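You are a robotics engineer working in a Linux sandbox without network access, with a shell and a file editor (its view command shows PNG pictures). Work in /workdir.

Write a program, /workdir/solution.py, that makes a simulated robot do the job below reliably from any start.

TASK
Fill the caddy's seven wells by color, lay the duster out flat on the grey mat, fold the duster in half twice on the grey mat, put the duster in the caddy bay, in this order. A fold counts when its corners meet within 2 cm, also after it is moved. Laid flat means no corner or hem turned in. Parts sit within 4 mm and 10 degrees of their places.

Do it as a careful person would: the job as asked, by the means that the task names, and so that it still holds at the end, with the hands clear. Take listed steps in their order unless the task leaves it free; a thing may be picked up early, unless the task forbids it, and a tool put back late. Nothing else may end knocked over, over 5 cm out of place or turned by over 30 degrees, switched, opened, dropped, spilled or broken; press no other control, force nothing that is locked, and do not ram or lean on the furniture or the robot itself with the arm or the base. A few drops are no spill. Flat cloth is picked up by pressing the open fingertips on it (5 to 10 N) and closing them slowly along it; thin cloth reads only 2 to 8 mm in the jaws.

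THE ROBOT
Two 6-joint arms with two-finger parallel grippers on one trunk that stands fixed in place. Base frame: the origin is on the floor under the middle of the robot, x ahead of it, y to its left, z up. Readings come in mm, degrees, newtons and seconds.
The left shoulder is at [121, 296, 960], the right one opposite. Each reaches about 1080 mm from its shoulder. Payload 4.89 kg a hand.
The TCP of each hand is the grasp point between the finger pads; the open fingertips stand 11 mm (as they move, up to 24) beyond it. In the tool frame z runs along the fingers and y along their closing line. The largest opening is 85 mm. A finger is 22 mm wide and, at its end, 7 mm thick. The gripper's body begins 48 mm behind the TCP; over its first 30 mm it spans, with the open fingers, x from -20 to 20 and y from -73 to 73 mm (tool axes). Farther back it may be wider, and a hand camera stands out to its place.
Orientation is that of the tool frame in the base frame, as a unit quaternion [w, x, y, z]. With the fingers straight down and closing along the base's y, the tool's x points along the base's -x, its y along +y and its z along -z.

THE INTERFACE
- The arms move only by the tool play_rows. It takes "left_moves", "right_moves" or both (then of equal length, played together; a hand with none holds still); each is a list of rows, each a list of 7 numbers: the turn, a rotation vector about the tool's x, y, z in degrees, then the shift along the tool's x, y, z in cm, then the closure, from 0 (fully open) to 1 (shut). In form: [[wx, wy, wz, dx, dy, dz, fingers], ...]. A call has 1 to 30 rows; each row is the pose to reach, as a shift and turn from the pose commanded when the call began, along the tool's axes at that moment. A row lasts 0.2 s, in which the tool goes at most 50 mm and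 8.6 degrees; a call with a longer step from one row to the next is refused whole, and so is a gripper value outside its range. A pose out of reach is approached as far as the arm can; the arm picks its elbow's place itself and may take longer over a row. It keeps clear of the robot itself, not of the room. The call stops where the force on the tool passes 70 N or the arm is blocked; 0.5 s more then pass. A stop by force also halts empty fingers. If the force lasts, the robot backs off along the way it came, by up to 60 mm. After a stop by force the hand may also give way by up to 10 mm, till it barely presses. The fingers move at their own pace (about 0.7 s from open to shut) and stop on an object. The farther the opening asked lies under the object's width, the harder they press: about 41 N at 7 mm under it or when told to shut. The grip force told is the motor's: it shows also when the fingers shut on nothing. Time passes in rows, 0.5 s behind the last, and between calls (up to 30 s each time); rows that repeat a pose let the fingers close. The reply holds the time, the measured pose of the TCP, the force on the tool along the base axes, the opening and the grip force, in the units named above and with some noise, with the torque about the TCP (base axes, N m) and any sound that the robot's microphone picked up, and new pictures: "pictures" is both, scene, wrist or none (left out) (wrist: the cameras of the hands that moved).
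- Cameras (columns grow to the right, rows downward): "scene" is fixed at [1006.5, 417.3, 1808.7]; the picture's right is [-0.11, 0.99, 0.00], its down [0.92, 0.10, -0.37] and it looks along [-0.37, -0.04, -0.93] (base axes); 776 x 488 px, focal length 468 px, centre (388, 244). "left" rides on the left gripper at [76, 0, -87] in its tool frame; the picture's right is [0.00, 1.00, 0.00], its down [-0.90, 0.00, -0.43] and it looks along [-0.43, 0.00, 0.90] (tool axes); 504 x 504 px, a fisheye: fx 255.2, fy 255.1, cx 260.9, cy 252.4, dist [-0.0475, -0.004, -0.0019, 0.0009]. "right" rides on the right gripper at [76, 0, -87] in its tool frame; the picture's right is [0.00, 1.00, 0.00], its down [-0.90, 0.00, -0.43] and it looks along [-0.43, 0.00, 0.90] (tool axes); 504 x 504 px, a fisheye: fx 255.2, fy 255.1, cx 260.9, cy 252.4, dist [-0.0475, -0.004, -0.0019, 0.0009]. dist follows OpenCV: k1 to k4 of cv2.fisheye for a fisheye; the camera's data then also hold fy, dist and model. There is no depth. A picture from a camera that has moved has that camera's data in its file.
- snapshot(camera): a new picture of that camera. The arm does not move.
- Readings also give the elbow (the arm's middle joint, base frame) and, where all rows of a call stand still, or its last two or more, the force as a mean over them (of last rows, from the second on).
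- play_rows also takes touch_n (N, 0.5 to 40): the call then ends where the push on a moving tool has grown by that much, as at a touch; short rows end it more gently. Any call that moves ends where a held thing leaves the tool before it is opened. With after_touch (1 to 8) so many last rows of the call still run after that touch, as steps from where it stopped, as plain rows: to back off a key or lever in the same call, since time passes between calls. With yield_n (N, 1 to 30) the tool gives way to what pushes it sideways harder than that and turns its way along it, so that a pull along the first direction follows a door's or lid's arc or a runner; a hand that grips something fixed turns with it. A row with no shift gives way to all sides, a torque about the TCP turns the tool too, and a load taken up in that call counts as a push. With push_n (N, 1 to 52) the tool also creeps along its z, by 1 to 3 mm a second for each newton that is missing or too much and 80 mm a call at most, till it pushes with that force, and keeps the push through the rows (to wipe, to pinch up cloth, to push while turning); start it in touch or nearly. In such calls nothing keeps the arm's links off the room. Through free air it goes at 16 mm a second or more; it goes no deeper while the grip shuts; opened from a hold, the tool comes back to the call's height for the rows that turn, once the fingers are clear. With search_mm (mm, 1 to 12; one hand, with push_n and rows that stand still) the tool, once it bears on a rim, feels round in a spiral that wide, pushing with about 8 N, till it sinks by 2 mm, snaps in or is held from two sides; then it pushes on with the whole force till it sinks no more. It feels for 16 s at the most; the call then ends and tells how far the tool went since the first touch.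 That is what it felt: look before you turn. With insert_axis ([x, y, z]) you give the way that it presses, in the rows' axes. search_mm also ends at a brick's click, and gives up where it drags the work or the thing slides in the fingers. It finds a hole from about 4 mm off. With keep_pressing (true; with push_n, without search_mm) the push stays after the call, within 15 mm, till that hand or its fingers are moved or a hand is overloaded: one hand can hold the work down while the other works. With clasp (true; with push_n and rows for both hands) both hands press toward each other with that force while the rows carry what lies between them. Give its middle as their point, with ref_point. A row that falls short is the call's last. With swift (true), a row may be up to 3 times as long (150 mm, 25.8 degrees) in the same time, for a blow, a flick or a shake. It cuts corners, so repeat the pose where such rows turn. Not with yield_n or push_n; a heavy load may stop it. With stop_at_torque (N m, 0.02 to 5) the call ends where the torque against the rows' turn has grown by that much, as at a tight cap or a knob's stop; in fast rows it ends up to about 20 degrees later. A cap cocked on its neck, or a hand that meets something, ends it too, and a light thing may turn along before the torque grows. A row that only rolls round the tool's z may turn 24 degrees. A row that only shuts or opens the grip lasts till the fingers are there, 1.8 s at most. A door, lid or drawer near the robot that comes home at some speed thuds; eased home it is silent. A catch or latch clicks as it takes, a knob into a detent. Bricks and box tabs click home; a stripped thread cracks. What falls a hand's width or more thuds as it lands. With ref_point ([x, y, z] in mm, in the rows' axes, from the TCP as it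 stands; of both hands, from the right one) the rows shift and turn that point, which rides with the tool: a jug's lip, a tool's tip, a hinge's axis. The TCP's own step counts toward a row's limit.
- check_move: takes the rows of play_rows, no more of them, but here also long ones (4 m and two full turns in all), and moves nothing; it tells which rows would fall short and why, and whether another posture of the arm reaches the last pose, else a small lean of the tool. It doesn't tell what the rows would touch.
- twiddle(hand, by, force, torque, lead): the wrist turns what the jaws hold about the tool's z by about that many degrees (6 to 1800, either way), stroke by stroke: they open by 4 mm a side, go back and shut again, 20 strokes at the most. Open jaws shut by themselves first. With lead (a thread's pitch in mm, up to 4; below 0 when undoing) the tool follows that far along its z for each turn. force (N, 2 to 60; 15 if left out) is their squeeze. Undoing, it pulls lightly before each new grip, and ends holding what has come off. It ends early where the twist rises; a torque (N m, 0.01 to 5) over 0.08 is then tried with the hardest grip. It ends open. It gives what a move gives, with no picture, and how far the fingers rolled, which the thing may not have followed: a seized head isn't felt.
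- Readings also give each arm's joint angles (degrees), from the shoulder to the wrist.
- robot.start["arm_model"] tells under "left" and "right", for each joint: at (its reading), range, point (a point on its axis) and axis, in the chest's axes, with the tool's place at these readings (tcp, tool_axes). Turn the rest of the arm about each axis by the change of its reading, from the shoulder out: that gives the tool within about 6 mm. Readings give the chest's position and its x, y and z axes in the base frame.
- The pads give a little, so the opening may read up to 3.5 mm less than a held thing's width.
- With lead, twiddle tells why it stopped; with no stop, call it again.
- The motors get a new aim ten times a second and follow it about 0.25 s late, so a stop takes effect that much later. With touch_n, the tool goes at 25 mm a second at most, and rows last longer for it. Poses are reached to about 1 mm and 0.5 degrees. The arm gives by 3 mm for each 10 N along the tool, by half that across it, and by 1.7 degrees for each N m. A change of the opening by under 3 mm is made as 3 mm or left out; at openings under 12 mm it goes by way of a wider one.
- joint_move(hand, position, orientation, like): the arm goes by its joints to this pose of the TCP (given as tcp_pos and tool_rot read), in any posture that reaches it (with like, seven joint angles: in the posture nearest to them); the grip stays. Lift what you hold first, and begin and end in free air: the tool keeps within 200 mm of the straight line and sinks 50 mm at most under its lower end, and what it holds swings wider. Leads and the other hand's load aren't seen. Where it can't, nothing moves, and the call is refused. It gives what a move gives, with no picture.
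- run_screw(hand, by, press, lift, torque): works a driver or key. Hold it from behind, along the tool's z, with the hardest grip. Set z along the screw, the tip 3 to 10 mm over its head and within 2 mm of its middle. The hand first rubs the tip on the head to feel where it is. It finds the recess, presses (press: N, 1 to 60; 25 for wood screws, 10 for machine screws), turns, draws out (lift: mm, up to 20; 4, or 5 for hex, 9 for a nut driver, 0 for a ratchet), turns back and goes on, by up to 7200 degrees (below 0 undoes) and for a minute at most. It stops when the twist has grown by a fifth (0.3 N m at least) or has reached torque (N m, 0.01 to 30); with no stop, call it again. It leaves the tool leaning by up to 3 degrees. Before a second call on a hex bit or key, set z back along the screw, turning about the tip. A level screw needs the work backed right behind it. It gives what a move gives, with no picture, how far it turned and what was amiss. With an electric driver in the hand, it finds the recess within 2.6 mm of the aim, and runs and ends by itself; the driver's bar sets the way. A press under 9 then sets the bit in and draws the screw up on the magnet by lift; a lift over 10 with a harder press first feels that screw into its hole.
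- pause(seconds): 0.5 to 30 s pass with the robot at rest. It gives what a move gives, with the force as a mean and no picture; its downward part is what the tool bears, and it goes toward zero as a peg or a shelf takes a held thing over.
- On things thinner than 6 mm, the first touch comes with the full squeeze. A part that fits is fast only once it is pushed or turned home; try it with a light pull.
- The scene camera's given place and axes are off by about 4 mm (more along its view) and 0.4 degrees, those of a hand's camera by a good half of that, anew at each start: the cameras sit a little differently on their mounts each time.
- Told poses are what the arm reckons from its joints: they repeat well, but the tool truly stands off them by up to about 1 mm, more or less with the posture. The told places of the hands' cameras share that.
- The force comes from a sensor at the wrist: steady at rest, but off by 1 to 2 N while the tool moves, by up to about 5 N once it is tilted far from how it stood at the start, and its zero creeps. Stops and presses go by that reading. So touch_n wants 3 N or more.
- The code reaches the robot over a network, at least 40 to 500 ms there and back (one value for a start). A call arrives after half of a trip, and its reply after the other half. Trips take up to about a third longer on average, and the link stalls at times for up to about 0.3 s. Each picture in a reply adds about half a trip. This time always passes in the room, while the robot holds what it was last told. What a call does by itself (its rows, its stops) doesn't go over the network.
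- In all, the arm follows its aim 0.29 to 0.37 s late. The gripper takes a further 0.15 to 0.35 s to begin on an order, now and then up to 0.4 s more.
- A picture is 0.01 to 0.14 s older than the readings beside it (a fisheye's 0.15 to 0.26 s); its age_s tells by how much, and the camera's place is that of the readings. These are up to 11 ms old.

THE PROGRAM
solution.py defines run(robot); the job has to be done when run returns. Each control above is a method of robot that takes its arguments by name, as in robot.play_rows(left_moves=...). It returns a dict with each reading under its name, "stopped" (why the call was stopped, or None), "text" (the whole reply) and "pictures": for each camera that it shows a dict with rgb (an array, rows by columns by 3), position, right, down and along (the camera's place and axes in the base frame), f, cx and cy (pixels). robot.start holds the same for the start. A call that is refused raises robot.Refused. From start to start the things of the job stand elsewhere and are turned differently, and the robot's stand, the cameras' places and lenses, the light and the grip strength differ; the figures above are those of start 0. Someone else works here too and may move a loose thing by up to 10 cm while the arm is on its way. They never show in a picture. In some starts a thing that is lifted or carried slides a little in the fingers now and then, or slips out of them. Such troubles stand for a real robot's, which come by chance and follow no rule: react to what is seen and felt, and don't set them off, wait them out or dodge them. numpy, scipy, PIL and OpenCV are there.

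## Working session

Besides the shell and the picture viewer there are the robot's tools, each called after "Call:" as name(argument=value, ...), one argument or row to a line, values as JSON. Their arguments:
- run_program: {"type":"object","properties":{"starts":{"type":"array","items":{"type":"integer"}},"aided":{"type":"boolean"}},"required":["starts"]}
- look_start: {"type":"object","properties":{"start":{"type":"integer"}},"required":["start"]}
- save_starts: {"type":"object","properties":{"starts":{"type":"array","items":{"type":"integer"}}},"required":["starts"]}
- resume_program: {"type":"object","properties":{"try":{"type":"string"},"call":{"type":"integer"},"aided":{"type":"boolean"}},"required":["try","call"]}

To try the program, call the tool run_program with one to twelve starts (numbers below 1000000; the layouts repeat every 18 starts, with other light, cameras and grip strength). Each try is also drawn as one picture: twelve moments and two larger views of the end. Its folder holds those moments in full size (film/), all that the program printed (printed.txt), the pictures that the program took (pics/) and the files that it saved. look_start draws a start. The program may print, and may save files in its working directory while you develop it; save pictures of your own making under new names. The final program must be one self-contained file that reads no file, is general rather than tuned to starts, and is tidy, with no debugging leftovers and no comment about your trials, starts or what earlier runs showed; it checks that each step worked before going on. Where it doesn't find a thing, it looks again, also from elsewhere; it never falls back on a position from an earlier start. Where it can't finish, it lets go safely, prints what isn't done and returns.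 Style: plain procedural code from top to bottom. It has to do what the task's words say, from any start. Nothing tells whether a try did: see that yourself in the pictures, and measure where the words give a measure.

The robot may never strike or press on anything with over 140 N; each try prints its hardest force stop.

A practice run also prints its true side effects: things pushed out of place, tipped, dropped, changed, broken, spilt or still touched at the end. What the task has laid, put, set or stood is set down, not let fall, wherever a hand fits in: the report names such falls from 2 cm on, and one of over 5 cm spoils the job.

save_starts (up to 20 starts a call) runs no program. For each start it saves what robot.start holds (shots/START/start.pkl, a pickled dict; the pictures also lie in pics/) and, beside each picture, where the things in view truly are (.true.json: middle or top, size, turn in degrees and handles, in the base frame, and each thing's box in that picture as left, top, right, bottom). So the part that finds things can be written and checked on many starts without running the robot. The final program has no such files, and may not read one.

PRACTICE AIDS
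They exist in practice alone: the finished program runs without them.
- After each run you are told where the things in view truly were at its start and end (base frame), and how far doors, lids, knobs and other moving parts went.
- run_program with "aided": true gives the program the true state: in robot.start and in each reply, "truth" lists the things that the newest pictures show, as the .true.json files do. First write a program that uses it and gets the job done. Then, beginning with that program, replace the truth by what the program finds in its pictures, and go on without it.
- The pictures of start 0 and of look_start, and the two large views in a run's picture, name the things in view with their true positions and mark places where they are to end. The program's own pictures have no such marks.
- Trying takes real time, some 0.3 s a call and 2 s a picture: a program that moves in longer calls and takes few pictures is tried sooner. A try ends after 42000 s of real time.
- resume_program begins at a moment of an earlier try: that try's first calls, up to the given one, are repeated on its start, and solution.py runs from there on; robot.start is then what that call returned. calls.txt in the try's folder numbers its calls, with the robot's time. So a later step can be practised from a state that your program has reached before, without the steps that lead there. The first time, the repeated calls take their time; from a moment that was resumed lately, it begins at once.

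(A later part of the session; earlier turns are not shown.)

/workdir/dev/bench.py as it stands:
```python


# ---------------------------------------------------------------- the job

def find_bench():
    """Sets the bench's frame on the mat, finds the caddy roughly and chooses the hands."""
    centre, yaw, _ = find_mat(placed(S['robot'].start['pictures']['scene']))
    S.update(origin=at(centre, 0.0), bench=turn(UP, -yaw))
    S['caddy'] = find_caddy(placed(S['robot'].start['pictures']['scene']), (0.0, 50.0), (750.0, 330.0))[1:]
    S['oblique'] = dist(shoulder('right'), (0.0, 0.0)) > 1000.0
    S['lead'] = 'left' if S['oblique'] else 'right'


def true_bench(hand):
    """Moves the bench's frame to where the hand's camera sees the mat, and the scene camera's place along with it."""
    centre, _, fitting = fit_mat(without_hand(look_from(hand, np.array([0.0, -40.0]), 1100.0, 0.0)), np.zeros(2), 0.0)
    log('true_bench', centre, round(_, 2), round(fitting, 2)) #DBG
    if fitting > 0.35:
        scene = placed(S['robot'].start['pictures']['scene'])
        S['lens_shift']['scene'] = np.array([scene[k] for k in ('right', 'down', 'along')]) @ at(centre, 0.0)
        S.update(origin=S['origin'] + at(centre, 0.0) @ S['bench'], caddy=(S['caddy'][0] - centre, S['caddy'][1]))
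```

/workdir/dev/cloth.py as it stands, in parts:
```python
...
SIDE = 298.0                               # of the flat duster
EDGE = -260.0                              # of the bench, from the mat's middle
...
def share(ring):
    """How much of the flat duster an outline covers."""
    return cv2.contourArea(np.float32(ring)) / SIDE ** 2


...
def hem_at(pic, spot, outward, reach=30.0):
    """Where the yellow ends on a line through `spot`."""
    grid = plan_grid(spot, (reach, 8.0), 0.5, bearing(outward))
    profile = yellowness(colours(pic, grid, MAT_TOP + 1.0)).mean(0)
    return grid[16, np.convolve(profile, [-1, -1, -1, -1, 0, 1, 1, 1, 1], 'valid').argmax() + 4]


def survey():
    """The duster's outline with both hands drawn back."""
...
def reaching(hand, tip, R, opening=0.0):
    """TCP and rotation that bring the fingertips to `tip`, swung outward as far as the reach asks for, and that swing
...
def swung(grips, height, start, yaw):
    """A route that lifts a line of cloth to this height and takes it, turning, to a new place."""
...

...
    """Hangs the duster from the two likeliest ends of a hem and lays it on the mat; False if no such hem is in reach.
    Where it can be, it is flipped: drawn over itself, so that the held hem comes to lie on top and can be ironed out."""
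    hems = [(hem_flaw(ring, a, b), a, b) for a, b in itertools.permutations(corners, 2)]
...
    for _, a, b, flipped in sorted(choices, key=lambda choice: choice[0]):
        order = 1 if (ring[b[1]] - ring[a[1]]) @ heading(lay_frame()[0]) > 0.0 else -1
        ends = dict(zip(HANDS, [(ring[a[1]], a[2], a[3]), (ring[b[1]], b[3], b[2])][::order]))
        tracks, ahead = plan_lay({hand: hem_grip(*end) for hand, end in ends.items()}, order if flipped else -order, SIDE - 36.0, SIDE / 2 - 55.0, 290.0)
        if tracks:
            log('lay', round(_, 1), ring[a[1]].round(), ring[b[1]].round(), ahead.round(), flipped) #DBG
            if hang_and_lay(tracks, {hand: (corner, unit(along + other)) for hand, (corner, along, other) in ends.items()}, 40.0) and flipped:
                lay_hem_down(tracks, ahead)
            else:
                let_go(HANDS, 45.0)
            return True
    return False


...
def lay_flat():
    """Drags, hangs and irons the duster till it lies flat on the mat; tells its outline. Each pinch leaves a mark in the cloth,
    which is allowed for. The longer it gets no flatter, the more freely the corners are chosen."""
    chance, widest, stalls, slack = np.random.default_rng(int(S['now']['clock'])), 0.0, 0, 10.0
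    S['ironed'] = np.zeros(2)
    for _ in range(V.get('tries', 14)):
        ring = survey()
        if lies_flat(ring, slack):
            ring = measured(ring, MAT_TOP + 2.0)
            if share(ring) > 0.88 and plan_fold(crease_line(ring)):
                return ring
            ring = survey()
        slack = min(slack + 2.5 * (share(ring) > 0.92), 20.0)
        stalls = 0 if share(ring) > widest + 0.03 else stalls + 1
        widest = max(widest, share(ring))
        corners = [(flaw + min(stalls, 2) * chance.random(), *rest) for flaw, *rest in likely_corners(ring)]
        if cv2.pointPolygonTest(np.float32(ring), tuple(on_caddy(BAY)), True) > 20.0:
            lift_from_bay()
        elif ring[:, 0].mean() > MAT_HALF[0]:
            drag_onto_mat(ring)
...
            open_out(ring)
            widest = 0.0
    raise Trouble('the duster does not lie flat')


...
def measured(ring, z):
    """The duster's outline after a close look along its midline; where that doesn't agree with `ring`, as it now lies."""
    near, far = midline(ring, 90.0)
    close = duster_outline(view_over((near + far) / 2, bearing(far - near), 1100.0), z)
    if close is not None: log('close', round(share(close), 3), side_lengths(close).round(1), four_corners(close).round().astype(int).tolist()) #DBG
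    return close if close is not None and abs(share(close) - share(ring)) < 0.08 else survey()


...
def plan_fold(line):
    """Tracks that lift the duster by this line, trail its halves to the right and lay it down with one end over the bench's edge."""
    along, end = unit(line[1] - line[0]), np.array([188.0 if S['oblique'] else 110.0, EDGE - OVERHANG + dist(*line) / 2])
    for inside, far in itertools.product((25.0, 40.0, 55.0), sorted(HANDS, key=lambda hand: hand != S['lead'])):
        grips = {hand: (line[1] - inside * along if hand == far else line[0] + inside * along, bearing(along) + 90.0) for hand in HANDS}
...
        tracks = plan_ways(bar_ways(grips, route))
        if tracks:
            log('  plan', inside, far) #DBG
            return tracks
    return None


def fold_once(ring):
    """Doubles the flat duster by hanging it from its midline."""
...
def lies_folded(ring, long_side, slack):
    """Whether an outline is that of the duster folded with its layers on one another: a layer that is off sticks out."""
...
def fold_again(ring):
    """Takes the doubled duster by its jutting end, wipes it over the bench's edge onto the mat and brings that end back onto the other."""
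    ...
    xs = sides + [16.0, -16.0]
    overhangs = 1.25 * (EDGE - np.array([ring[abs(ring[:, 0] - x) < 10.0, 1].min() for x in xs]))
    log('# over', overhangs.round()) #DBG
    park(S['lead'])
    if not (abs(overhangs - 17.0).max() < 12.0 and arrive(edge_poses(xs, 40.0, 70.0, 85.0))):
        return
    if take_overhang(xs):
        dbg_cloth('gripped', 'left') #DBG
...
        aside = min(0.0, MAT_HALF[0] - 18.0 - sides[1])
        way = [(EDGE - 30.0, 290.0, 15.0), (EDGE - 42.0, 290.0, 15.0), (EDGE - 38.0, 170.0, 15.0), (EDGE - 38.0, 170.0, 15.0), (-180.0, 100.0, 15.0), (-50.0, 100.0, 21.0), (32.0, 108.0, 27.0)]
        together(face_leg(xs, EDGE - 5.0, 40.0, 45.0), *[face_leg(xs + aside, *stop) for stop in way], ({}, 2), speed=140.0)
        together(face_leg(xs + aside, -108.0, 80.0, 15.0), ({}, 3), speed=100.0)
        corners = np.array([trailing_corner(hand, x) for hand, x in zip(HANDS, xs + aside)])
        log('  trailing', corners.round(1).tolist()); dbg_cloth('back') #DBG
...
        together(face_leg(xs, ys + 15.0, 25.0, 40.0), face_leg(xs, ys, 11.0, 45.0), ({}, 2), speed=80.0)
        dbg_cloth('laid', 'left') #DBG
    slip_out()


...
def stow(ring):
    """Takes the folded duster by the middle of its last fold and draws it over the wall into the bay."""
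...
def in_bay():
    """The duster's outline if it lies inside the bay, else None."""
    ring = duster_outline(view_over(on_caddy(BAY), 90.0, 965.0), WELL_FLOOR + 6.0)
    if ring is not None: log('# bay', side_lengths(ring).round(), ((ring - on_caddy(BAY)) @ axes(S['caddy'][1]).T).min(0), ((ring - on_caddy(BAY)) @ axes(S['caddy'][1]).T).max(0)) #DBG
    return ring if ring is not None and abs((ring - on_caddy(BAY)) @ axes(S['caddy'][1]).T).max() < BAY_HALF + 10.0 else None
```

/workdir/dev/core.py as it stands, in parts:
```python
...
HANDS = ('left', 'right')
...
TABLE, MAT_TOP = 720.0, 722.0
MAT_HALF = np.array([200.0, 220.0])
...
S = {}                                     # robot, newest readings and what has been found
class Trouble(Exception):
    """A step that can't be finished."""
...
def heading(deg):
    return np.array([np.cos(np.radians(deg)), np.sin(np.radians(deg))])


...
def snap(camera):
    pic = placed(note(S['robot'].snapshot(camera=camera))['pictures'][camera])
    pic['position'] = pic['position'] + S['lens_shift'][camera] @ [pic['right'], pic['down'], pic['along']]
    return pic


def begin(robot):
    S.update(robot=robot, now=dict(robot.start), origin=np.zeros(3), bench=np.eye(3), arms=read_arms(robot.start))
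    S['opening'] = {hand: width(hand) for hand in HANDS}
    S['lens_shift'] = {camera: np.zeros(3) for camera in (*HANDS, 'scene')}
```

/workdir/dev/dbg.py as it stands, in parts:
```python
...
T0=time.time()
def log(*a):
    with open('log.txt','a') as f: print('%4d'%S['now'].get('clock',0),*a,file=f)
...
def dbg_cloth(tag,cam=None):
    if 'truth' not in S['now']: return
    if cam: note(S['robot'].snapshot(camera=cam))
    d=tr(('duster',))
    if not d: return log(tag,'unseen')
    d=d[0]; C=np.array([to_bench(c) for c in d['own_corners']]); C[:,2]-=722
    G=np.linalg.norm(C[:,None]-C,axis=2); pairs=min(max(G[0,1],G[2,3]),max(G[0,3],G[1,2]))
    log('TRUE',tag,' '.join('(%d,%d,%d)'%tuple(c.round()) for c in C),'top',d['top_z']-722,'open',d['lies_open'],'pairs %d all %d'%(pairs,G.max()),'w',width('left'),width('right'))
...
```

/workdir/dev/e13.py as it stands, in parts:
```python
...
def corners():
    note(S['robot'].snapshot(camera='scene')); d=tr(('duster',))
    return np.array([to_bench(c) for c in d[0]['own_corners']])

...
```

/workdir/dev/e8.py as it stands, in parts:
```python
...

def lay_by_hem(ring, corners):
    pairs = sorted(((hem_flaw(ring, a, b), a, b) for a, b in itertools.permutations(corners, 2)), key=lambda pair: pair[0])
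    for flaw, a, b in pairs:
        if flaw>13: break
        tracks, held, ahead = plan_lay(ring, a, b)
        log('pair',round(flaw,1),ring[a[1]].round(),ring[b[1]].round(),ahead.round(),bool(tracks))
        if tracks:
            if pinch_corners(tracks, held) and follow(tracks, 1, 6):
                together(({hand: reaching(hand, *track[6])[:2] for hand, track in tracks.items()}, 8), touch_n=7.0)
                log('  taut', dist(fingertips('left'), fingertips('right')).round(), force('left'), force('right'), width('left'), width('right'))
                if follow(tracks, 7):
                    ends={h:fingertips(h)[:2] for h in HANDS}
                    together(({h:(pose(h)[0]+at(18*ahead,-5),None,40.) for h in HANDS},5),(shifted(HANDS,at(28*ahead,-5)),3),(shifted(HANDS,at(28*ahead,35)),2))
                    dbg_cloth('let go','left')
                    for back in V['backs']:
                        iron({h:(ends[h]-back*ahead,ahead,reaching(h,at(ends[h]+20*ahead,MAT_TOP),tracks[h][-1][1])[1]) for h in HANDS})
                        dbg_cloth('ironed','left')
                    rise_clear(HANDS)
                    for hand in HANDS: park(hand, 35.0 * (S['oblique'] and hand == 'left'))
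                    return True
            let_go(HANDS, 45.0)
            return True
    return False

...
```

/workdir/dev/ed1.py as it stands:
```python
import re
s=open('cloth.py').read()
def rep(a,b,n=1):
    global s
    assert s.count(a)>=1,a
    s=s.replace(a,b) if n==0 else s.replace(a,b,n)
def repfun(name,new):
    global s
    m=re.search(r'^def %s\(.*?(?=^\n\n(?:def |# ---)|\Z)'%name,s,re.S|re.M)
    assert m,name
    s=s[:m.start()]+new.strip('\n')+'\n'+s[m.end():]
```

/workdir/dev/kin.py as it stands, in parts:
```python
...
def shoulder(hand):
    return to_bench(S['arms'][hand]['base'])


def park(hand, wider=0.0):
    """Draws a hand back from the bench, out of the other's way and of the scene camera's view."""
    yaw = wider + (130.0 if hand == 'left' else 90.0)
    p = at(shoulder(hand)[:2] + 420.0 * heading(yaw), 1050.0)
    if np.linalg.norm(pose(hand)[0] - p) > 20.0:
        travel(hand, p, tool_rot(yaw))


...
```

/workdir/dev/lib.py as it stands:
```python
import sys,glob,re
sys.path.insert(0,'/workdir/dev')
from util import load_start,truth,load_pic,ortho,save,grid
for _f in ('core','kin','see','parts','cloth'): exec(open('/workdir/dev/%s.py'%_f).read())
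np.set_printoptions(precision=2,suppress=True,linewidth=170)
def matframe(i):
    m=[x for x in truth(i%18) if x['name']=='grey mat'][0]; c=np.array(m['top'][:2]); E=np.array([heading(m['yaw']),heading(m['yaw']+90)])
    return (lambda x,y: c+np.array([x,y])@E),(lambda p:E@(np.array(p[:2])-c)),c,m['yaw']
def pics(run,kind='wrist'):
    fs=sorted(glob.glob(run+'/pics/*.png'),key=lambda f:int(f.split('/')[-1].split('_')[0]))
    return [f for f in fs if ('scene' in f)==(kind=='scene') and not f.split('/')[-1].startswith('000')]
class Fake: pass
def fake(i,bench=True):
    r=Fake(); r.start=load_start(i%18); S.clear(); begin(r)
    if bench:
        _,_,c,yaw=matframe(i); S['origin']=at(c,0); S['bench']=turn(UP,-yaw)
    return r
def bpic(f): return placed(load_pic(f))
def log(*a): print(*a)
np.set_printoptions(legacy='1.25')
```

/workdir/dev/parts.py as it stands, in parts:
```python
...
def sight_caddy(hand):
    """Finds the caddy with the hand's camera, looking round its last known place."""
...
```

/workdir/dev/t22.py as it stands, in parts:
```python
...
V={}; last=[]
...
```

```bash
cd /workdir/dev; cp cloth.py old_cloth_10.txt; cat > ed.py <<'E'
exec(open('ed1.py').read())
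# lay_by_hem: bound on the flaw, unflipped only for bunched cloth
rep('''def lay_by_hem(ring, corners):''','''def lay_by_hem(ring, corners, worst=14.0):''')
rep('''choices = [(flaw + 2.5 * (not flipped), a, b, flipped) for flaw, a, b in hems if flaw < 14.0 for flipped in (True, False)]''',
    '''unflipped = 2.5 if share(ring) < 0.75 else worst
    choices = [(flaw + unflipped * (not flipped), a, b, flipped) for flaw, a, b in hems if flaw < worst for flipped in (True, False)]''')
rep('''        elif share(ring) < (0.7 if stalls % 4 == 3 else 0.42) or not lay_by_hem(ring, corners):''',
    '''        elif share(ring) < (0.7 if stalls % 4 == 3 else 0.33) or not lay_by_hem(ring, corners, 14.0 if share(ring) > 0.42 else 7.0):''')
# fold 1: touch down on the bench, shift over its edge afterwards
rep('''        route = swung(grips, 165.0, end - [215.0, 0.0], -90.0 if far == 'left' else 90.0)
        route += [(end - [back, 0.0], z, *route[-1][2:]) for back, z in ((210.0, 124.0), (105.0, 93.0), (20.0, 22.0), (0.0, 12.0))]
''','''        stops = V['stops']
        route = swung(grips, 165.0, end + [-stops[0][0] - 5.0, stops[0][1]], -90.0 if far == 'left' else 90.0)
        route += [(end + [-back, inward], z, *route[-1][2:]) for back, inward, z in stops]
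''')
rep('''        aside = min(0.0, MAT_HALF[0] - 18.0 - sides[1])
''','''        far = ring[abs(ring[:, 0] - xs[0] - 14.0) < 10.0, 1].max()
        pic = snap('scene')
        held = SIDE + EDGE - 6.0 - np.array([hem_at(pic, np.array([x, far]), heading(90.0), 25.0)[1] for x in xs + [14.0, -14.0]])
        log('# held', held.round(1)); dbg_cloth('far') #DBG
        held = np.clip(held.mean(), 12.0, 30.0)
        aside = min(0.0, MAT_HALF[0] - 18.0 - sides[1])
''')
rep('''xs, ys = xs + np.mean(corners[:, 0] - sides), corners[:, 1] + overhangs + 2.0 - V['bias']''','''xs, ys = xs + np.mean(corners[:, 0] - sides) - 5.0, corners[:, 1] + held + 2.0 - V['bias']''')
open('cloth.py','w').write(s)
E
python3 ed.py; cat > e16.py <<'E'

def run(robot):
    begin(robot)
    k=int(robot.start['pictures']['scene']['rgb'].sum())%2
    V.update(tries=6,bias=8.,stops=[((265.,30.,124.),(150.,30.,106.),(105.,0.,93.),(20.,0.,22.),(0.,0.,12.)),
        ((265.,30.,124.),(160.,30.,93.),(85.,30.,30.),(100.,30.,93.),(80.,0.,88.),(15.,0.,22.),(0.,0.,12.))][k])
    log('WELLS'); log('# bias',V['bias']); log('# k',k)
    try:
        find_bench()
        park('left' if S['lead'] == 'right' else 'right')
        true_bench(S['lead'])
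        fold_once(lay_flat())
        ring=survey()
        if abs(share(ring)-.5)>.08: raise Trouble('nostrip')
        ring=measured(ring,MAT_TOP+3.)
        lies_folded(ring,SIDE,13.)
        fold_again(ring)
        ring=survey()
        if share(ring)>.33: raise Trouble('nopacket')
        ring=measured(ring,MAT_TOP+6.)
        lies_folded(ring,SIDE/2,13.)
        sight_caddy(S['lead'])
        stow(ring)
        ring=in_bay(); dbg_cloth('stowed')
        if ring is not None: lies_folded(ring,SIDE/2,13.)
    except Trouble as t: log('TROUBLE',t)
    log('END',time.time()-T0)
E
sed -n '1,/^def put_duster_away/p' main.py | head -n -1 > bench.py; cat bench.py | tail -5; sh mk.sh bench.py dbg.py e16.py; cat t22.py; sed -n 1,80p parts.py
```

```text
        scene = placed(S['robot'].start['pictures']['scene'])
        S['lens_shift']['scene'] = np.array([scene[k] for k in ('right', 'down', 'along')]) @ at(centre, 0.0)
        S.update(origin=S['origin'] + at(centre, 0.0) @ S['bench'], caddy=(S['caddy'][0] - centre, S['caddy'][1]))


from lib import *
import lib
V={}; last=[]
lib.log=lambda *a: last.append(a)
for st in (129,133):
    fake(st); S['oblique']=st==134; S['lead']='left' if S['oblique'] else 'right'
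    print(st,shoulder('left').round(),shoulder('right').round())
    for cy in (-55,-40,-25,-10,10,40):
        row=''
        for cx in (-30,0,30):
            for a in (-15,0,15):
                line=np.array([cx,cy])+np.array([[-147],[147]])*heading(90+a)
                tracks=plan_fold(line)
                row+=(' %2d%s%d'%(max(reaching(h,*tracks[h][0])[2] for h in HANDS),last[-1][2][0],last[-1][1]) if tracks else '     -')
            row+=' |'
        print(cy,'\t',row)


# ---------------------------------------------------------------- the caddy

POT, STICK = 19.5, 9.5                     # radii
PART_HEIGHT = {POT: 52.0, STICK: 50.0}
DECK, RIM, WELL_FLOOR = 740.0, 745.0, 726.0
WELLS = [(POT, np.array([x, 41.0])) for x in (-68.0, 0.0, 68.0)] + [(STICK, np.array([x, -23.0])) for x in (-75.0, -25.0, 25.0, 75.0)]
LABEL_GAP = {POT: 32.3, STICK: 23.0}       # from a well toward the bay
DECK_HALF = np.array([99.0, 68.0])
BAY_HALF = 93.0
BAY = np.array([0.0, -154.0])              # places on the caddy are told from the middle of its deck
LIFT = 64.0                                # carries a part over the others


def on_caddy(spot):
    centre, yaw = S['caddy']
    return centre + spot @ axes(yaw)


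def over_caddy(places, spare=0.0):
    centre, yaw = S['caddy']
    local = (places - centre) @ axes(yaw).T
    return (abs(local[..., 0]) < DECK_HALF[0] + spare) & (local[..., 1] < DECK_HALF[1] + spare) & (local[..., 1] > BAY[1] - DECK_HALF[0] - spare)


def near_wells(spare):
    grid = plan_grid((0, 0), DECK_HALF, 2.5)
    return np.any([dist(grid, spot) < radius + spare for radius, spot in WELLS], axis=0)


def find_caddy(pic, centre, half):
    """Score, middle and turn of the deck: by its empty wells at first, later by its labels and grain."""
    grid = plan_grid(centre, half, 2.5)
    pattern = S.get('deck', contrast(np.where(near_wells(0.5), 25.0, 120.0)[..., None], 5.0))
    field = contrast(colours(pic, grid, DECK), 5.0)
    yaw = best_match(field, grid, pattern, np.arange(0, 360, 5))[2]
    return best_match(field, grid, pattern, yaw + np.arange(-4, 5))


def sight_caddy(hand):
    """Finds the caddy with the hand's camera, looking round its last known place."""
    for shift in [(0.0, 0.0), (-60.0, 0.0), (0.0, 80.0), (0.0, -80.0), (-160.0, 0.0)]:
        spot = S['caddy'][0] + shift
        pic = look_from(hand, spot, 1000.0)
        score, centre, yaw = find_caddy(without_hand(pic), spot, (240.0, 240.0))
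        log('sight_caddy', round(score, 2), centre, yaw) #DBG
        if score > 0.4:
            S['caddy'] = centre, yaw
            if dist(centre, spot) < 75.0:
                return pic
    raise Trouble('the caddy is not to be seen')


def read_caddy(hand):
    """Measures the empty deck, corrects the camera's place along its view by the deck's size, and reads the labels' colours."""
    for attempt in range(6):
        pic = sight_caddy(hand)
        rings = [fit_ring(pic, on_caddy(spot), DECK, radius + 0.5, 5.0) for radius, spot in WELLS]
        good = [(ring[0], spot) for ring, (_, spot) in zip(rings, WELLS) if ring[2] > 0.65]
        if len(good) < 4:
            S['caddy'] = S['caddy'][0] + 30.0 * heading(120.0 * attempt), S['caddy'][1]
            continue
        seen, drawn = (np.array([complex(*g[k]) for g in good]) for k in (0, 1))
        scale, shift = np.polyfit(drawn, seen, 1)
        S['caddy'] = centre, yaw = np.array([shift.real, shift.imag]), np.degrees(np.angle(scale))
        too_high = (pic['position'][2] - DECK) * (1.0 - 1.0 / abs(scale))
        S['lens_shift'][hand][2] -= too_high / pic['along'][2]
        log('read_caddy', len(good), centre, round(yaw, 2), round(too_high, 1)) #DBG
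        if abs(too_high) < 1.0:
            break
    else:
        raise Trouble('the wells are not to be made out')
    S['deck'] = contrast(colours(pic, plan_grid(centre, DECK_HALF, 2.5, yaw), DECK), 5.0) * ~near_wells(7.0)
    borders = plan_grid((0, 0), (18.0, 6.5), 0.5)[[0, 1, -2, -1]]
    S['labels'] = [tone(np.nanmedian(colours(pic, on_caddy(spot - [0.0, LABEL_GAP[radius]] + borders), DECK), axis=(0, 1))) for radius, spot in WELLS]
    log('labels', (np.exp(S['labels']) - 25).round().astype(int).tolist()) #DBG


def label_gap(tones, k):
```

```bash
cd /workdir/dev; cat > t22.py <<'E'
from lib import *
import lib
last=[]
lib.log=lambda *a: last.append(a)
for stops in [((265.,30.,124.),(160.,30.,93.),(85.,30.,30.),(100.,30.,93.),(80.,0.,88.),(15.,0.,22.),(0.,0.,12.))]:
  lib.V=dict(stops=stops)
  for st in (1,6,9,0):
    fake(st); S['oblique']=st==0; S['lead']='left' if S['oblique'] else 'right'
    print(st,shoulder('left').round(),shoulder('right').round())
    for cy in (-55,-30,0):
        row=''
        for cx in (-20,20):
            for a in (-15,0,15):
                line=np.array([cx,cy])+np.array([[-147],[147]])*heading(90+a)
                tracks=plan_fold(line)
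                row+=(' %2d%s%d'%(max(reaching(h,*t)[2] for h in HANDS for t in tracks[h]),last[-1][2][0],last[-1][1]) if tracks else '     -')
            row+=' |'
        print(cy,'\t',row)
E
python3 t22.py
```

```text
1 [-395. -738.  960.] [ 445. -738.  960.]
-55 	  18r25 18r25  0l25 | 18r25 18r25 18r25 |
-30 	  18r25  3l25  0l25 | 18r25 18r25  3l25 |
0 	  18r25  9l40  6l25 | 18r25     -  9l25 |
6 [-445. -738.  960.] [ 395. -738.  960.]
-55 	  12r25 12r25 12r25 | 12r25 12r25 12r25 |
-30 	  12r25 12r25  3l25 | 12r25 12r25  9l25 |
0 	  12r25     - 12l25 | 12r25 15r40 15l25 |
9 [-545. -738.  960.] [ 295. -738.  960.]
-55 	   0r25  0r25  0r25 |  0r25  0r25  0r25 |
-30 	   0r25  0r25  3r25 |  0r25  0r25  0r25 |
0 	   3r25  3r25  6r25 |  0r25  3r25  3r25 |
0 [-279. -459.  960.] [  315. -1053.   960.]
-55 	  15l25  9l25  9l25 |  9l25  9l25  9l25 |
-30 	  21l25 15l25 12l25 | 15l25 12l25  9l25 |
0 	  30l25 21l25 18l25 | 24l25 18l25 15l25 |
```

Call:
run_program(
  starts=[150,151,152,153,154,155,156,157,158,159,160,161],
  aided=true,
)

```text
start 150: the program ran to its end; ended at 295 s after 110 calls; force stops 0; side effects: none; picture: runs/137_start150/film.png
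truly, at the start (base frame, mm): paint pot middle [918.0, -287.0, 746.0], turned 0.0 degrees; paint pot middle [859.0, -245.0, 746.0], turned -91.0 degrees; paint pot middle [976.0, -399.0, 746.0], turned 124.0 degrees; wax stick middle [851.0, -353.0, 745.0], turned -121.0 degrees; wax stick middle [915.0, -385.0, 745.0], turned 36.0 degrees; wax stick middle [990.0, -343.0, 745.0], turned 77.0 degrees; wax stick middle [832.0, -303.0, 745.0], turned -73.0 degrees; duster middle [671.0, -317.0, 735.0], its own corners [[634.0, -251.0, 721.0], [564.0, -301.0, 721.0], [776.0, -351.0, 721.0], [789.0, -227.0, 722.0]], 37% lying open; grey mat top [798.0, -25.0, 722.0], turned -90.0 degrees; caddy bay top [686.0, -533.0, 726.0], turned -90.0 degrees
truly, at the end (base frame, mm): paint pot middle [918.0, -287.0, 746.0], turned 0.0 degrees; paint pot middle [859.0, -245.0, 746.0], turned -91.0 degrees; paint pot middle [976.0, -399.0, 746.0], turned 124.0 degrees; wax stick middle [851.0, -353.0, 745.0], turned -121.0 degrees; wax stick middle [915.0, -385.0, 745.0], turned 36.0 degrees; wax stick middle [990.0, -343.0, 745.0], turned 77.0 degrees; wax stick middle [832.0, -303.0, 745.0], turned -73.0 degrees; duster middle [688.0, -540.0, 729.0], its own corners [[759.0, -475.0, 727.0], [756.0, -472.0, 727.0], [758.0, -468.0, 727.0], [756.0, -468.0, 728.0]], 25% lying open; grey mat top [798.0, -25.0, 722.0], turned -90.0 degrees; caddy bay top [686.0, -533.0, 726.0], turned -90.0 degrees; touch-up caddy middle [748.0, -533.0, 738.0], turned -90.0 degrees

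start 151: the program ran to its end; ended at 427 s after 167 calls; force stops 0; side effects: none; picture: runs/137_start151/film.png
truly, at the start (base frame, mm): paint pot middle [1065.0, -389.0, 746.0], turned -119.0 degrees; paint pot middle [873.0, -339.0, 746.0], turned -111.0 degrees; paint pot middle [923.0, -250.0, 746.0], turned -110.0 degrees; wax stick middle [970.0, -359.0, 745.0], turned -23.0 degrees; wax stick middle [861.0, -268.0, 745.0], turned -41.0 degrees; wax stick middle [998.0, -273.0, 745.0], turned -60.0 degrees; wax stick middle [943.0, -404.0, 745.0], turned -59.0 degrees; duster middle [674.0, -317.0, 735.0], its own corners [[637.0, -254.0, 721.0], [563.0, -313.0, 721.0], [805.0, -355.0, 721.0], [771.0, -225.0, 726.0]], 34% lying open; grey mat top [798.0, -25.0, 722.0], turned -90.0 degrees; caddy bay top [686.0, -533.0, 726.0], turned -90.0 degrees; touch-up caddy middle [748.0, -533.0, 738.0], turned -90.0 degrees; work shorts middle [768.0, 330.0, 746.0], its own corners (two of the hem, then the upper outer ends) [[845.0, 302.0, 721.0], [668.0, 294.0, 721.0], [779.0, 334.0, 741.0], [789.0, 305.0, 748.0]], the middle of its top edge [840.0, 289.0, 744.0], 21% lying open
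truly, at the end (base frame, mm): paint pot middle [1065.0, -389.0, 746.0], turned -119.0 degrees; paint pot middle [873.0, -339.0, 746.0], turned -111.0 degrees; paint pot middle [923.0, -250.0, 746.0], turned -110.0 degrees; wax stick middle [970.0, -359.0, 745.0], turned -23.0 degrees; wax stick middle [861.0, -268.0, 745.0], turned -41.0 degrees; wax stick middle [998.0, -273.0, 745.0], turned -60.0 degrees; wax stick middle [943.0, -404.0, 745.0], turned -59.0 degrees; duster middle [691.0, -538.0, 729.0], its own corners [[757.0, -467.0, 729.0], [760.0, -469.0, 729.0], [780.0, -501.0, 749.0], [760.0, -475.0, 727.0]], 28% lying open; grey mat top [798.0, -25.0, 722.0], turned -90.0 degrees; caddy bay top [686.0, -533.0, 726.0], turned -90.0 degrees; touch-up caddy middle [748.0, -533.0, 738.0], turned -90.0 degrees

start 152: the program ran to its end; ended at 399 s after 150 calls; force stops 1, the hardest at 87 N; side effects: none; picture: runs/137_start152/film.png
truly, at the start (base frame, mm): paint pot middle [954.0, 484.0, 746.0], turned 107.0 degrees; paint pot middle [877.0, 432.0, 746.0], turned 144.0 degrees; paint pot middle [829.0, 476.0, 746.0], turned -65.0 degrees; wax stick middle [841.0, 364.0, 745.0], turned 125.0 degrees; wax stick middle [800.0, 432.0, 745.0], turned -42.0 degrees; wax stick middle [1023.0, 472.0, 745.0], turned 164.0 degrees; wax stick middle [812.0, 393.0, 745.0], turned -44.0 degrees; duster middle [708.0, 234.0, 736.0], its own corners [[627.0, 238.0, 721.0], [631.0, 159.0, 721.0], [794.0, 302.0, 721.0], [736.0, 354.0, 722.0]], 32% lying open; grey mat top [582.0, 547.0, 722.0], turned -45.0 degrees; caddy bay top [862.0, 108.0, 726.0], turned -45.0 degrees; work shorts middle [310.0, 776.0, 746.0], its own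 corners (two of the hem, then the upper outer ends) [[384.0, 811.0, 721.0], [265.0, 680.0, 721.0], [314.0, 787.0, 741.0], [342.0, 773.0, 748.0]], the middle of its top edge [389.0, 798.0, 744.0], 21% lying open
truly, at the end (base frame, mm): paint pot middle [954.0, 484.0, 746.0], turned 107.0 degrees; paint pot middle [877.0, 432.0, 746.0], turned 144.0 degrees; paint pot middle [829.0, 476.0, 746.0], turned -65.0 degrees; wax stick middle [841.0, 364.0, 745.0], turned 125.0 degrees; wax stick middle [800.0, 432.0, 745.0], turned -42.0 degrees; wax stick middle [1023.0, 472.0, 745.0], turned 164.0 degrees; wax stick middle [812.0, 393.0, 745.0], turned -44.0 degrees; duster middle [585.0, 365.0, 724.0], its own corners [[439.0, 303.0, 714.0], [434.0, 306.0, 734.0], [638.0, 517.0, 732.0], [641.0, 515.0, 723.0]], 51% lying open; grey mat top [582.0, 547.0, 722.0], turned -45.0 degrees; caddy bay top [862.0, 108.0, 726.0], turned -45.0 degrees; folded work shorts middle [71.0, 1007.0, 744.0], turned -44.0 degrees; folded work shorts middle [63.0, 1006.0, 728.0], turned -46.0 degrees; work shorts middle [310.0, 776.0, 746.0], its own corners (two of the hem, then the upper outer ends) [[384.0, 811.0, 721.0], [265.0, 680.0, 721.0], [314.0, 787.0, 741.0], [342.0, 773.0, 748.0]], the middle of its top edge [389.0, 798.0, 744.0], 21% lying open

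start 153: the program ran to its end; ended at 374 s after 140 calls; force stops 0; side effects: none; picture: runs/137_start153/film.png
truly, at the start (base frame, mm): paint pot middle [837.0, -380.0, 746.0], turned 84.0 degrees; paint pot middle [1025.0, -562.0, 746.0], turned 155.0 degrees; paint pot middle [904.0, -407.0, 746.0], turned 91.0 degrees; wax stick middle [984.0, -450.0, 745.0], turned -4.0 degrees; wax stick middle [886.0, -360.0, 745.0], turned -100.0 degrees; wax stick middle [1026.0, -389.0, 745.0], turned -118.0 degrees; wax stick middle [878.0, -458.0, 745.0], turned -95.0 degrees; duster middle [693.0, -421.0, 735.0], its own corners [[646.0, -349.0, 721.0], [598.0, -427.0, 720.0], [822.0, -448.0, 721.0], [801.0, -345.0, 722.0]], 34% lying open; grey mat top [798.0, -125.0, 722.0], turned -90.0 degrees; caddy bay top [686.0, -633.0, 726.0], turned -90.0 degrees; work shorts middle [768.0, 230.0, 746.0], its own corners (two of the hem, then the upper outer ends) [[845.0, 202.0, 721.0], [668.0, 194.0, 721.0], [779.0, 234.0, 741.0], [789.0, 205.0, 748.0]], the middle of its top edge [840.0, 189.0, 744.0], 21% lying open
truly, at the end (base frame, mm): paint pot middle [837.0, -381.0, 746.0], turned 84.0 degrees; paint pot middle [1025.0, -562.0, 746.0], turned 155.0 degrees; paint pot middle [904.0, -407.0, 746.0], turned 91.0 degrees; wax stick middle [984.0, -450.0, 745.0], turned -4.0 degrees; wax stick middle [886.0, -360.0, 745.0], turned -100.0 degrees; wax stick middle [1026.0, -389.0, 745.0], turned -118.0 degrees; wax stick middle [878.0, -458.0, 745.0], turned -95.0 degrees; duster middle [686.0, -596.0, 739.0], its own corners [[758.0, -557.0, 727.0], [698.0, -606.0, 763.0], [593.0, -479.0, 721.0], [762.0, -591.0, 727.0]], 35%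 lying open; grey mat top [798.0, -125.0, 722.0], turned -90.0 degrees; caddy bay top [686.0, -633.0, 726.0], turned -90.0 degrees; touch-up caddy middle [748.0, -633.0, 738.0], turned -90.0 degrees

start 154: the program ran to its end; ended at 587 s after 196 calls; force stops 0; side effects: none; picture: runs/137_start154/film.png
truly, at the start (base frame, mm): paint pot middle [1065.0, -382.0, 746.0], turned 90.0 degrees; paint pot middle [1067.0, -164.0, 746.0], turned -119.0 degrees; paint pot middle [943.0, -281.0, 746.0], turned -90.0 degrees; wax stick middle [845.0, -281.0, 745.0], turned -37.0 degrees; wax stick middle [864.0, -209.0, 745.0], turned -16.0 degrees; wax stick middle [821.0, -358.0, 745.0], turned 4.0 degrees; wax stick middle [967.0, -349.0, 745.0], turned -57.0 degrees; duster middle [652.0, -274.0, 734.0], its own corners [[614.0, -212.0, 721.0], [559.0, -263.0, 720.0], [769.0, -301.0, 721.0], [726.0, -176.0, 721.0]], 34% lying open; grey mat top [798.0, 25.0, 722.0], turned -90.0 degrees; caddy bay top [686.0, -483.0, 726.0], turned -90.0 degrees; touch-up caddy middle [748.0, -483.0, 738.0], turned -90.0 degrees
truly, at the end (base frame, mm): paint pot middle [1065.0, -382.0, 746.0], turned 90.0 degrees; paint pot middle [1067.0, -164.0, 746.0], turned -119.0 degrees; paint pot middle [943.0, -281.0, 746.0], turned -90.0 degrees; wax stick middle [845.0, -281.0, 745.0], turned -37.0 degrees; wax stick middle [864.0, -209.0, 745.0], turned -16.0 degrees; wax stick middle [821.0, -358.0, 745.0], turned 4.0 degrees; wax stick middle [967.0, -349.0, 745.0], turned -57.0 degrees; duster middle [716.0, 19.0, 724.0], its own corners [[586.0, 159.0, 723.0], [847.0, 159.0, 746.0], [860.0, -129.0, 730.0], [593.0, -124.0, 723.0]], 95%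 lying open; grey mat top [798.0, 25.0, 722.0], turned -90.0 degrees; caddy bay top [686.0, -483.0, 726.0], turned -90.0 degrees; touch-up caddy middle [748.0, -483.0, 738.0], turned -90.0 degrees

start 155: the program ran to its end; ended at 450 s after 174 calls; force stops 0; side effects: none; picture: runs/137_start155/film.png
truly, at the start (base frame, mm): paint pot middle [878.0, 428.0, 746.0], turned -40.0 degrees; paint pot middle [924.0, 493.0, 746.0], turned 109.0 degrees; paint pot middle [976.0, 416.0, 746.0], turned 28.0 degrees; wax stick middle [830.0, 451.0, 745.0], turned 123.0 degrees; wax stick middle [1029.0, 340.0, 745.0], turned 178.0 degrees; wax stick middle [796.0, 419.0, 745.0], turned 172.0 degrees; wax stick middle [864.0, 327.0, 745.0], turned -44.0 degrees; duster middle [693.0, 249.0, 733.0], its own corners [[626.0, 272.0, 721.0], [609.0, 181.0, 721.0], [793.0, 318.0, 722.0], [709.0, 378.0, 722.0]], 37% lying open; grey mat top [582.0, 547.0, 722.0], turned -45.0 degrees; caddy bay top [862.0, 108.0, 726.0], turned -45.0 degrees; work shorts middle [310.0, 776.0, 746.0], its own corners (two of the hem, then the upper outer ends) [[384.0, 811.0, 721.0], [265.0, 680.0, 721.0], [314.0, 787.0, 741.0], [342.0, 773.0, 748.0]], the middle of its top edge [389.0, 798.0, 744.0], 21% lying open
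truly, at the end (base frame, mm): paint pot middle [878.0, 428.0, 746.0], turned -40.0 degrees; paint pot middle [924.0, 493.0, 746.0], turned 109.0 degrees; paint pot middle [976.0, 416.0, 746.0], turned 28.0 degrees; wax stick middle [830.0, 451.0, 745.0], turned 123.0 degrees; wax stick middle [1029.0, 340.0, 745.0], turned 178.0 degrees; wax stick middle [796.0, 419.0, 745.0], turned 172.0 degrees; wax stick middle [864.0, 327.0, 745.0], turned -44.0 degrees; duster middle [846.0, 134.0, 744.0], its own corners [[766.0, 218.0, 735.0], [883.0, 194.0, 747.0], [850.0, 186.0, 732.0], [771.0, 197.0, 728.0]], 24% lying open; grey mat top [582.0, 547.0, 722.0], turned -45.0 degrees; caddy bay top [862.0, 108.0, 726.0], turned -45.0 degrees; touch-up caddy middle [906.0, 152.0, 738.0], turned -45.0 degrees

start 156: the program ran to its end; ended at 290 s after 109 calls; force stops 0; side effects: none; picture: runs/137_start156/film.png
truly, at the start (base frame, mm): paint pot middle [1041.0, -430.0, 746.0], turned -14.0 degrees; paint pot middle [967.0, -417.0, 746.0], turned 100.0 degrees; paint pot middle [966.0, -337.0, 746.0], turned -107.0 degrees; wax stick middle [985.0, -276.0, 745.0], turned -5.0 degrees; wax stick middle [842.0, -351.0, 745.0], turned -118.0 degrees; wax stick middle [900.0, -353.0, 745.0], turned 67.0 degrees; wax stick middle [842.0, -272.0, 745.0], turned -175.0 degrees; duster middle [660.0, -335.0, 734.0], its own corners [[606.0, -266.0, 721.0], [552.0, -324.0, 721.0], [777.0, -352.0, 722.0], [774.0, -263.0, 722.0]], 36% lying open; grey mat top [798.0, -25.0, 722.0], turned -90.0 degrees; caddy bay top [686.0, -533.0, 726.0], turned -90.0 degrees; touch-up caddy middle [748.0, -533.0, 738.0], turned -90.0 degrees
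truly, at the end (base frame, mm): paint pot middle [1041.0, -430.0, 746.0], turned -14.0 degrees; paint pot middle [967.0, -417.0, 746.0], turned 100.0 degrees; paint pot middle [966.0, -337.0, 746.0], turned -107.0 degrees; wax stick middle [985.0, -276.0, 745.0], turned -5.0 degrees; wax stick middle [842.0, -351.0, 745.0], turned -118.0 degrees; wax stick middle [900.0, -353.0, 745.0], turned 67.0 degrees; wax stick middle [842.0, -272.0, 745.0], turned -175.0 degrees; duster middle [689.0, -541.0, 729.0], its own corners [[758.0, -475.0, 727.0], [757.0, -471.0, 727.0], [757.0, -469.0, 728.0], [764.0, -477.0, 728.0]], 26% lying open; grey mat top [798.0, -25.0, 722.0], turned -90.0 degrees; caddy bay top [686.0, -533.0, 726.0], turned -90.0 degrees; touch-up caddy middle [748.0, -533.0, 738.0], turned -90.0 degrees

start 157: the program ran to its end; ended at 404 s after 143 calls; force stops 0; side effects: none; picture: runs/137_start157/film.png
truly, at the start (base frame, mm): paint pot middle [918.0, 485.0, 746.0], turned 63.0 degrees; paint pot middle [1021.0, 385.0, 746.0], turned 161.0 degrees; paint pot middle [913.0, 379.0, 746.0], turned 136.0 degrees; wax stick middle [815.0, 363.0, 745.0], turned -50.0 degrees; wax stick middle [863.0, 449.0, 745.0], turned 92.0 degrees; wax stick middle [769.0, 385.0, 745.0], turned -51.0 degrees; wax stick middle [809.0, 424.0, 745.0], turned -178.0 degrees; duster middle [693.0, 235.0, 735.0], its own corners [[622.0, 258.0, 721.0], [614.0, 168.0, 720.0], [805.0, 282.0, 722.0], [725.0, 358.0, 722.0]], 35% lying open; grey mat top [582.0, 547.0, 722.0], turned -45.0 degrees; caddy bay top [862.0, 108.0, 726.0], turned -45.0 degrees; work shorts middle [310.0, 776.0, 746.0], its own corners (two of the hem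, then the upper outer ends) [[384.0, 811.0, 721.0], [265.0, 680.0, 721.0], [314.0, 787.0, 741.0], [342.0, 773.0, 748.0]], the middle of its top edge [389.0, 798.0, 744.0], 21% lying open
truly, at the end (base frame, mm): paint pot middle [918.0, 485.0, 746.0], turned 63.0 degrees; paint pot middle [1021.0, 385.0, 746.0], turned 161.0 degrees; paint pot middle [913.0, 379.0, 746.0], turned 136.0 degrees; wax stick middle [815.0, 363.0, 745.0], turned -50.0 degrees; wax stick middle [863.0, 449.0, 745.0], turned 92.0 degrees; wax stick middle [769.0, 385.0, 745.0], turned -51.0 degrees; wax stick middle [809.0, 424.0, 745.0], turned -178.0 degrees; duster middle [871.0, 107.0, 729.0], its own corners [[879.0, 205.0, 736.0], [879.0, 206.0, 733.0], [879.0, 207.0, 727.0], [880.0, 202.0, 727.0]], 26% lying open; grey mat top [582.0, 547.0, 722.0], turned -45.0 degrees; caddy bay top [862.0, 108.0, 726.0], turned -45.0 degrees; touch-up caddy middle [906.0, 152.0, 738.0], turned -45.0 degrees

start 158: the program ran to its end; ended at 281 s after 111 calls; force stops 0; side effects: none; picture: runs/137_start158/film.png
truly, at the start (base frame, mm): paint pot middle [988.0, -287.0, 746.0], turned 8.0 degrees; paint pot middle [1055.0, -306.0, 746.0], turned -9.0 degrees; paint pot middle [923.0, -250.0, 746.0], turned -110.0 degrees; wax stick middle [827.0, -295.0, 745.0], turned -34.0 degrees; wax stick middle [942.0, -407.0, 745.0], turned 156.0 degrees; wax stick middle [900.0, -335.0, 745.0], turned -41.0 degrees; wax stick middle [866.0, -264.0, 745.0], turned -91.0 degrees; duster middle [675.0, -315.0, 734.0], its own corners [[666.0, -255.0, 721.0], [585.0, -308.0, 720.0], [796.0, -339.0, 721.0], [762.0, -219.0, 725.0]], 34% lying open; grey mat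 top [798.0, -25.0, 722.0], turned -90.0 degrees; caddy bay top [686.0, -533.0, 726.0], turned -90.0 degrees; touch-up caddy middle [748.0, -533.0, 738.0], turned -90.0 degrees; work shorts middle [768.0, 330.0, 746.0], its own corners (two of the hem, then the upper outer ends) [[845.0, 302.0, 721.0], [668.0, 294.0, 721.0], [779.0, 334.0, 741.0], [789.0, 305.0, 748.0]], the middle of its top edge [840.0, 289.0, 744.0], 21% lying open
truly, at the end (base frame, mm): paint pot middle [988.0, -287.0, 746.0], turned 8.0 degrees; paint pot middle [1055.0, -306.0, 746.0], turned -9.0 degrees; paint pot middle [923.0, -250.0, 746.0], turned -110.0 degrees; wax stick middle [827.0, -295.0, 745.0], turned -34.0 degrees; wax stick middle [942.0, -407.0, 745.0], turned 156.0 degrees; wax stick middle [900.0, -335.0, 745.0], turned -41.0 degrees; wax stick middle [866.0, -264.0, 745.0], turned -91.0 degrees; duster middle [683.0, -502.0, 739.0], its own corners [[713.0, -474.0, 727.0], [640.0, -402.0, 721.0], [671.0, -385.0, 721.0], [755.0, -480.0, 735.0]], 27% lying open; grey mat top [798.0, -25.0, 722.0], turned -90.0 degrees; caddy bay top [686.0, -533.0, 726.0], turned -90.0 degrees; touch-up caddy middle [748.0, -533.0, 738.0], turned -90.0 degrees

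start 159: the program ran to its end; ended at 407 s after 163 calls; force stops 0; side effects: none; picture: runs/137_start159/film.png
truly, at the start (base frame, mm): paint pot middle [890.0, -378.0, 746.0], turned -28.0 degrees; paint pot middle [978.0, -368.0, 746.0], turned 137.0 degrees; paint pot middle [961.0, -300.0, 746.0], turned 168.0 degrees; wax stick middle [1068.0, -219.0, 745.0], turned 138.0 degrees; wax stick middle [936.0, -242.0, 745.0], turned -168.0 degrees; wax stick middle [1013.0, -471.0, 745.0], turned -151.0 degrees; wax stick middle [836.0, -300.0, 745.0], turned -41.0 degrees; duster middle [681.0, -345.0, 735.0], its own corners [[651.0, -284.0, 721.0], [570.0, -345.0, 721.0], [791.0, -365.0, 721.0], [773.0, -251.0, 722.0]], 35% lying open; grey mat top [798.0, -25.0, 722.0], turned -90.0 degrees; caddy bay top [686.0, -533.0, 726.0], turned -90.0 degrees; touch-up caddy middle [748.0, -533.0, 738.0], turned -90.0 degrees
truly, at the end (base frame, mm): paint pot middle [890.0, -378.0, 746.0], turned -28.0 degrees; paint pot middle [978.0, -368.0, 746.0], turned 137.0 degrees; paint pot middle [961.0, -300.0, 746.0], turned 168.0 degrees; wax stick middle [1068.0, -219.0, 745.0], turned 138.0 degrees; wax stick middle [936.0, -242.0, 745.0], turned -168.0 degrees; wax stick middle [1013.0, -471.0, 745.0], turned -151.0 degrees; wax stick middle [836.0, -300.0, 745.0], turned -41.0 degrees; duster middle [766.0, -27.0, 723.0], its own corners [[912.0, 121.0, 729.0], [922.0, -157.0, 726.0], [630.0, -182.0, 732.0], [617.0, 115.0, 723.0]], 98% lying open; grey mat top [798.0, -25.0, 722.0], turned -90.0 degrees; caddy bay top [686.0, -533.0, 726.0], turned -90.0 degrees; touch-up caddy middle [748.0, -533.0, 738.0], turned -90.0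 degrees

start 160: the program ran to its end; ended at 301 s after 109 calls; force stops 0; side effects: none; picture: runs/137_start160/film.png
truly, at the start (base frame, mm): paint pot middle [891.0, -264.0, 746.0], turned 147.0 degrees; paint pot middle [972.0, -308.0, 746.0], turned -97.0 degrees; paint pot middle [1021.0, -219.0, 746.0], turned 138.0 degrees; wax stick middle [950.0, -381.0, 745.0], turned -38.0 degrees; wax stick middle [960.0, -441.0, 745.0], turned 1.0 degrees; wax stick middle [875.0, -202.0, 745.0], turned -125.0 degrees; wax stick middle [955.0, -223.0, 745.0], turned -73.0 degrees; duster middle [698.0, -271.0, 735.0], its own corners [[681.0, -230.0, 721.0], [599.0, -257.0, 721.0], [819.0, -298.0, 721.0], [796.0, -195.0, 721.0]], 33% lying open; grey mat top [798.0, 25.0, 722.0], turned -90.0 degrees; caddy bay top [686.0, -483.0, 726.0], turned -90.0 degrees; touch-up caddy middle [748.0, -483.0, 738.0], turned -90.0 degrees
truly, at the end (base frame, mm): paint pot middle [891.0, -264.0, 746.0], turned 147.0 degrees; paint pot middle [972.0, -308.0, 746.0], turned -97.0 degrees; paint pot middle [1021.0, -219.0, 746.0], turned 138.0 degrees; wax stick middle [950.0, -381.0, 745.0], turned -38.0 degrees; wax stick middle [960.0, -441.0, 745.0], turned 1.0 degrees; wax stick middle [875.0, -202.0, 745.0], turned -125.0 degrees; wax stick middle [955.0, -223.0, 745.0], turned -73.0 degrees; duster middle [680.0, -441.0, 744.0], its own corners [[695.0, -419.0, 727.0], [643.0, -344.0, 721.0], [654.0, -314.0, 721.0], [748.0, -426.0, 727.0]], 23% lying open; grey mat top [798.0, 25.0, 722.0], turned -90.0 degrees; caddy bay top [686.0, -483.0, 726.0], turned -90.0 degrees; touch-up caddy middle [748.0, -483.0, 738.0], turned -90.0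 degrees

start 161: the program ran to its end; ended at 440 s after 172 calls; force stops 0; side effects: none; picture: runs/137_start161/film.png
truly, at the start (base frame, mm): paint pot middle [833.0, 389.0, 746.0], turned -99.0 degrees; paint pot middle [912.0, 368.0, 746.0], turned 2.0 degrees; paint pot middle [917.0, 500.0, 746.0], turned -123.0 degrees; wax stick middle [863.0, 464.0, 745.0], turned -153.0 degrees; wax stick middle [904.0, 440.0, 745.0], turned -104.0 degrees; wax stick middle [1037.0, 457.0, 745.0], turned 47.0 degrees; wax stick middle [991.0, 475.0, 745.0], turned 53.0 degrees; duster middle [696.0, 246.0, 734.0], its own corners [[641.0, 277.0, 721.0], [607.0, 188.0, 721.0], [794.0, 305.0, 722.0], [713.0, 374.0, 722.0]], 35% lying open; grey mat top [582.0, 547.0, 722.0], turned -45.0 degrees; caddy bay top [862.0, 108.0, 726.0], turned -45.0 degrees; work shorts middle [310.0, 776.0, 746.0], its own corners (two of the hem, then the upper outer ends) [[384.0, 811.0, 721.0], [265.0, 680.0, 721.0], [314.0, 787.0, 741.0], [342.0, 773.0, 748.0]], the middle of its top edge [389.0, 798.0, 744.0], 21% lying open
truly, at the end (base frame, mm): paint pot middle [833.0, 389.0, 746.0], turned -99.0 degrees; paint pot middle [912.0, 368.0, 746.0], turned 2.0 degrees; paint pot middle [917.0, 500.0, 746.0], turned -123.0 degrees; wax stick middle [863.0, 464.0, 745.0], turned -153.0 degrees; wax stick middle [904.0, 440.0, 745.0], turned -104.0 degrees; wax stick middle [1037.0, 457.0, 745.0], turned 47.0 degrees; wax stick middle [991.0, 475.0, 745.0], turned 53.0 degrees; duster middle [566.0, 516.0, 723.0], its own corners [[593.0, 309.0, 723.0], [383.0, 495.0, 723.0], [533.0, 721.0, 728.0], [762.0, 549.0, 723.0]], 99% lying open; grey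 mat top [582.0, 547.0, 722.0], turned -45.0 degrees; caddy bay top [862.0, 108.0, 726.0], turned -45.0 degrees; folded work shorts middle [71.0, 1007.0, 744.0], turned -44.0 degrees; folded work shorts middle [63.0, 1006.0, 728.0], turned -46.0 degrees
```

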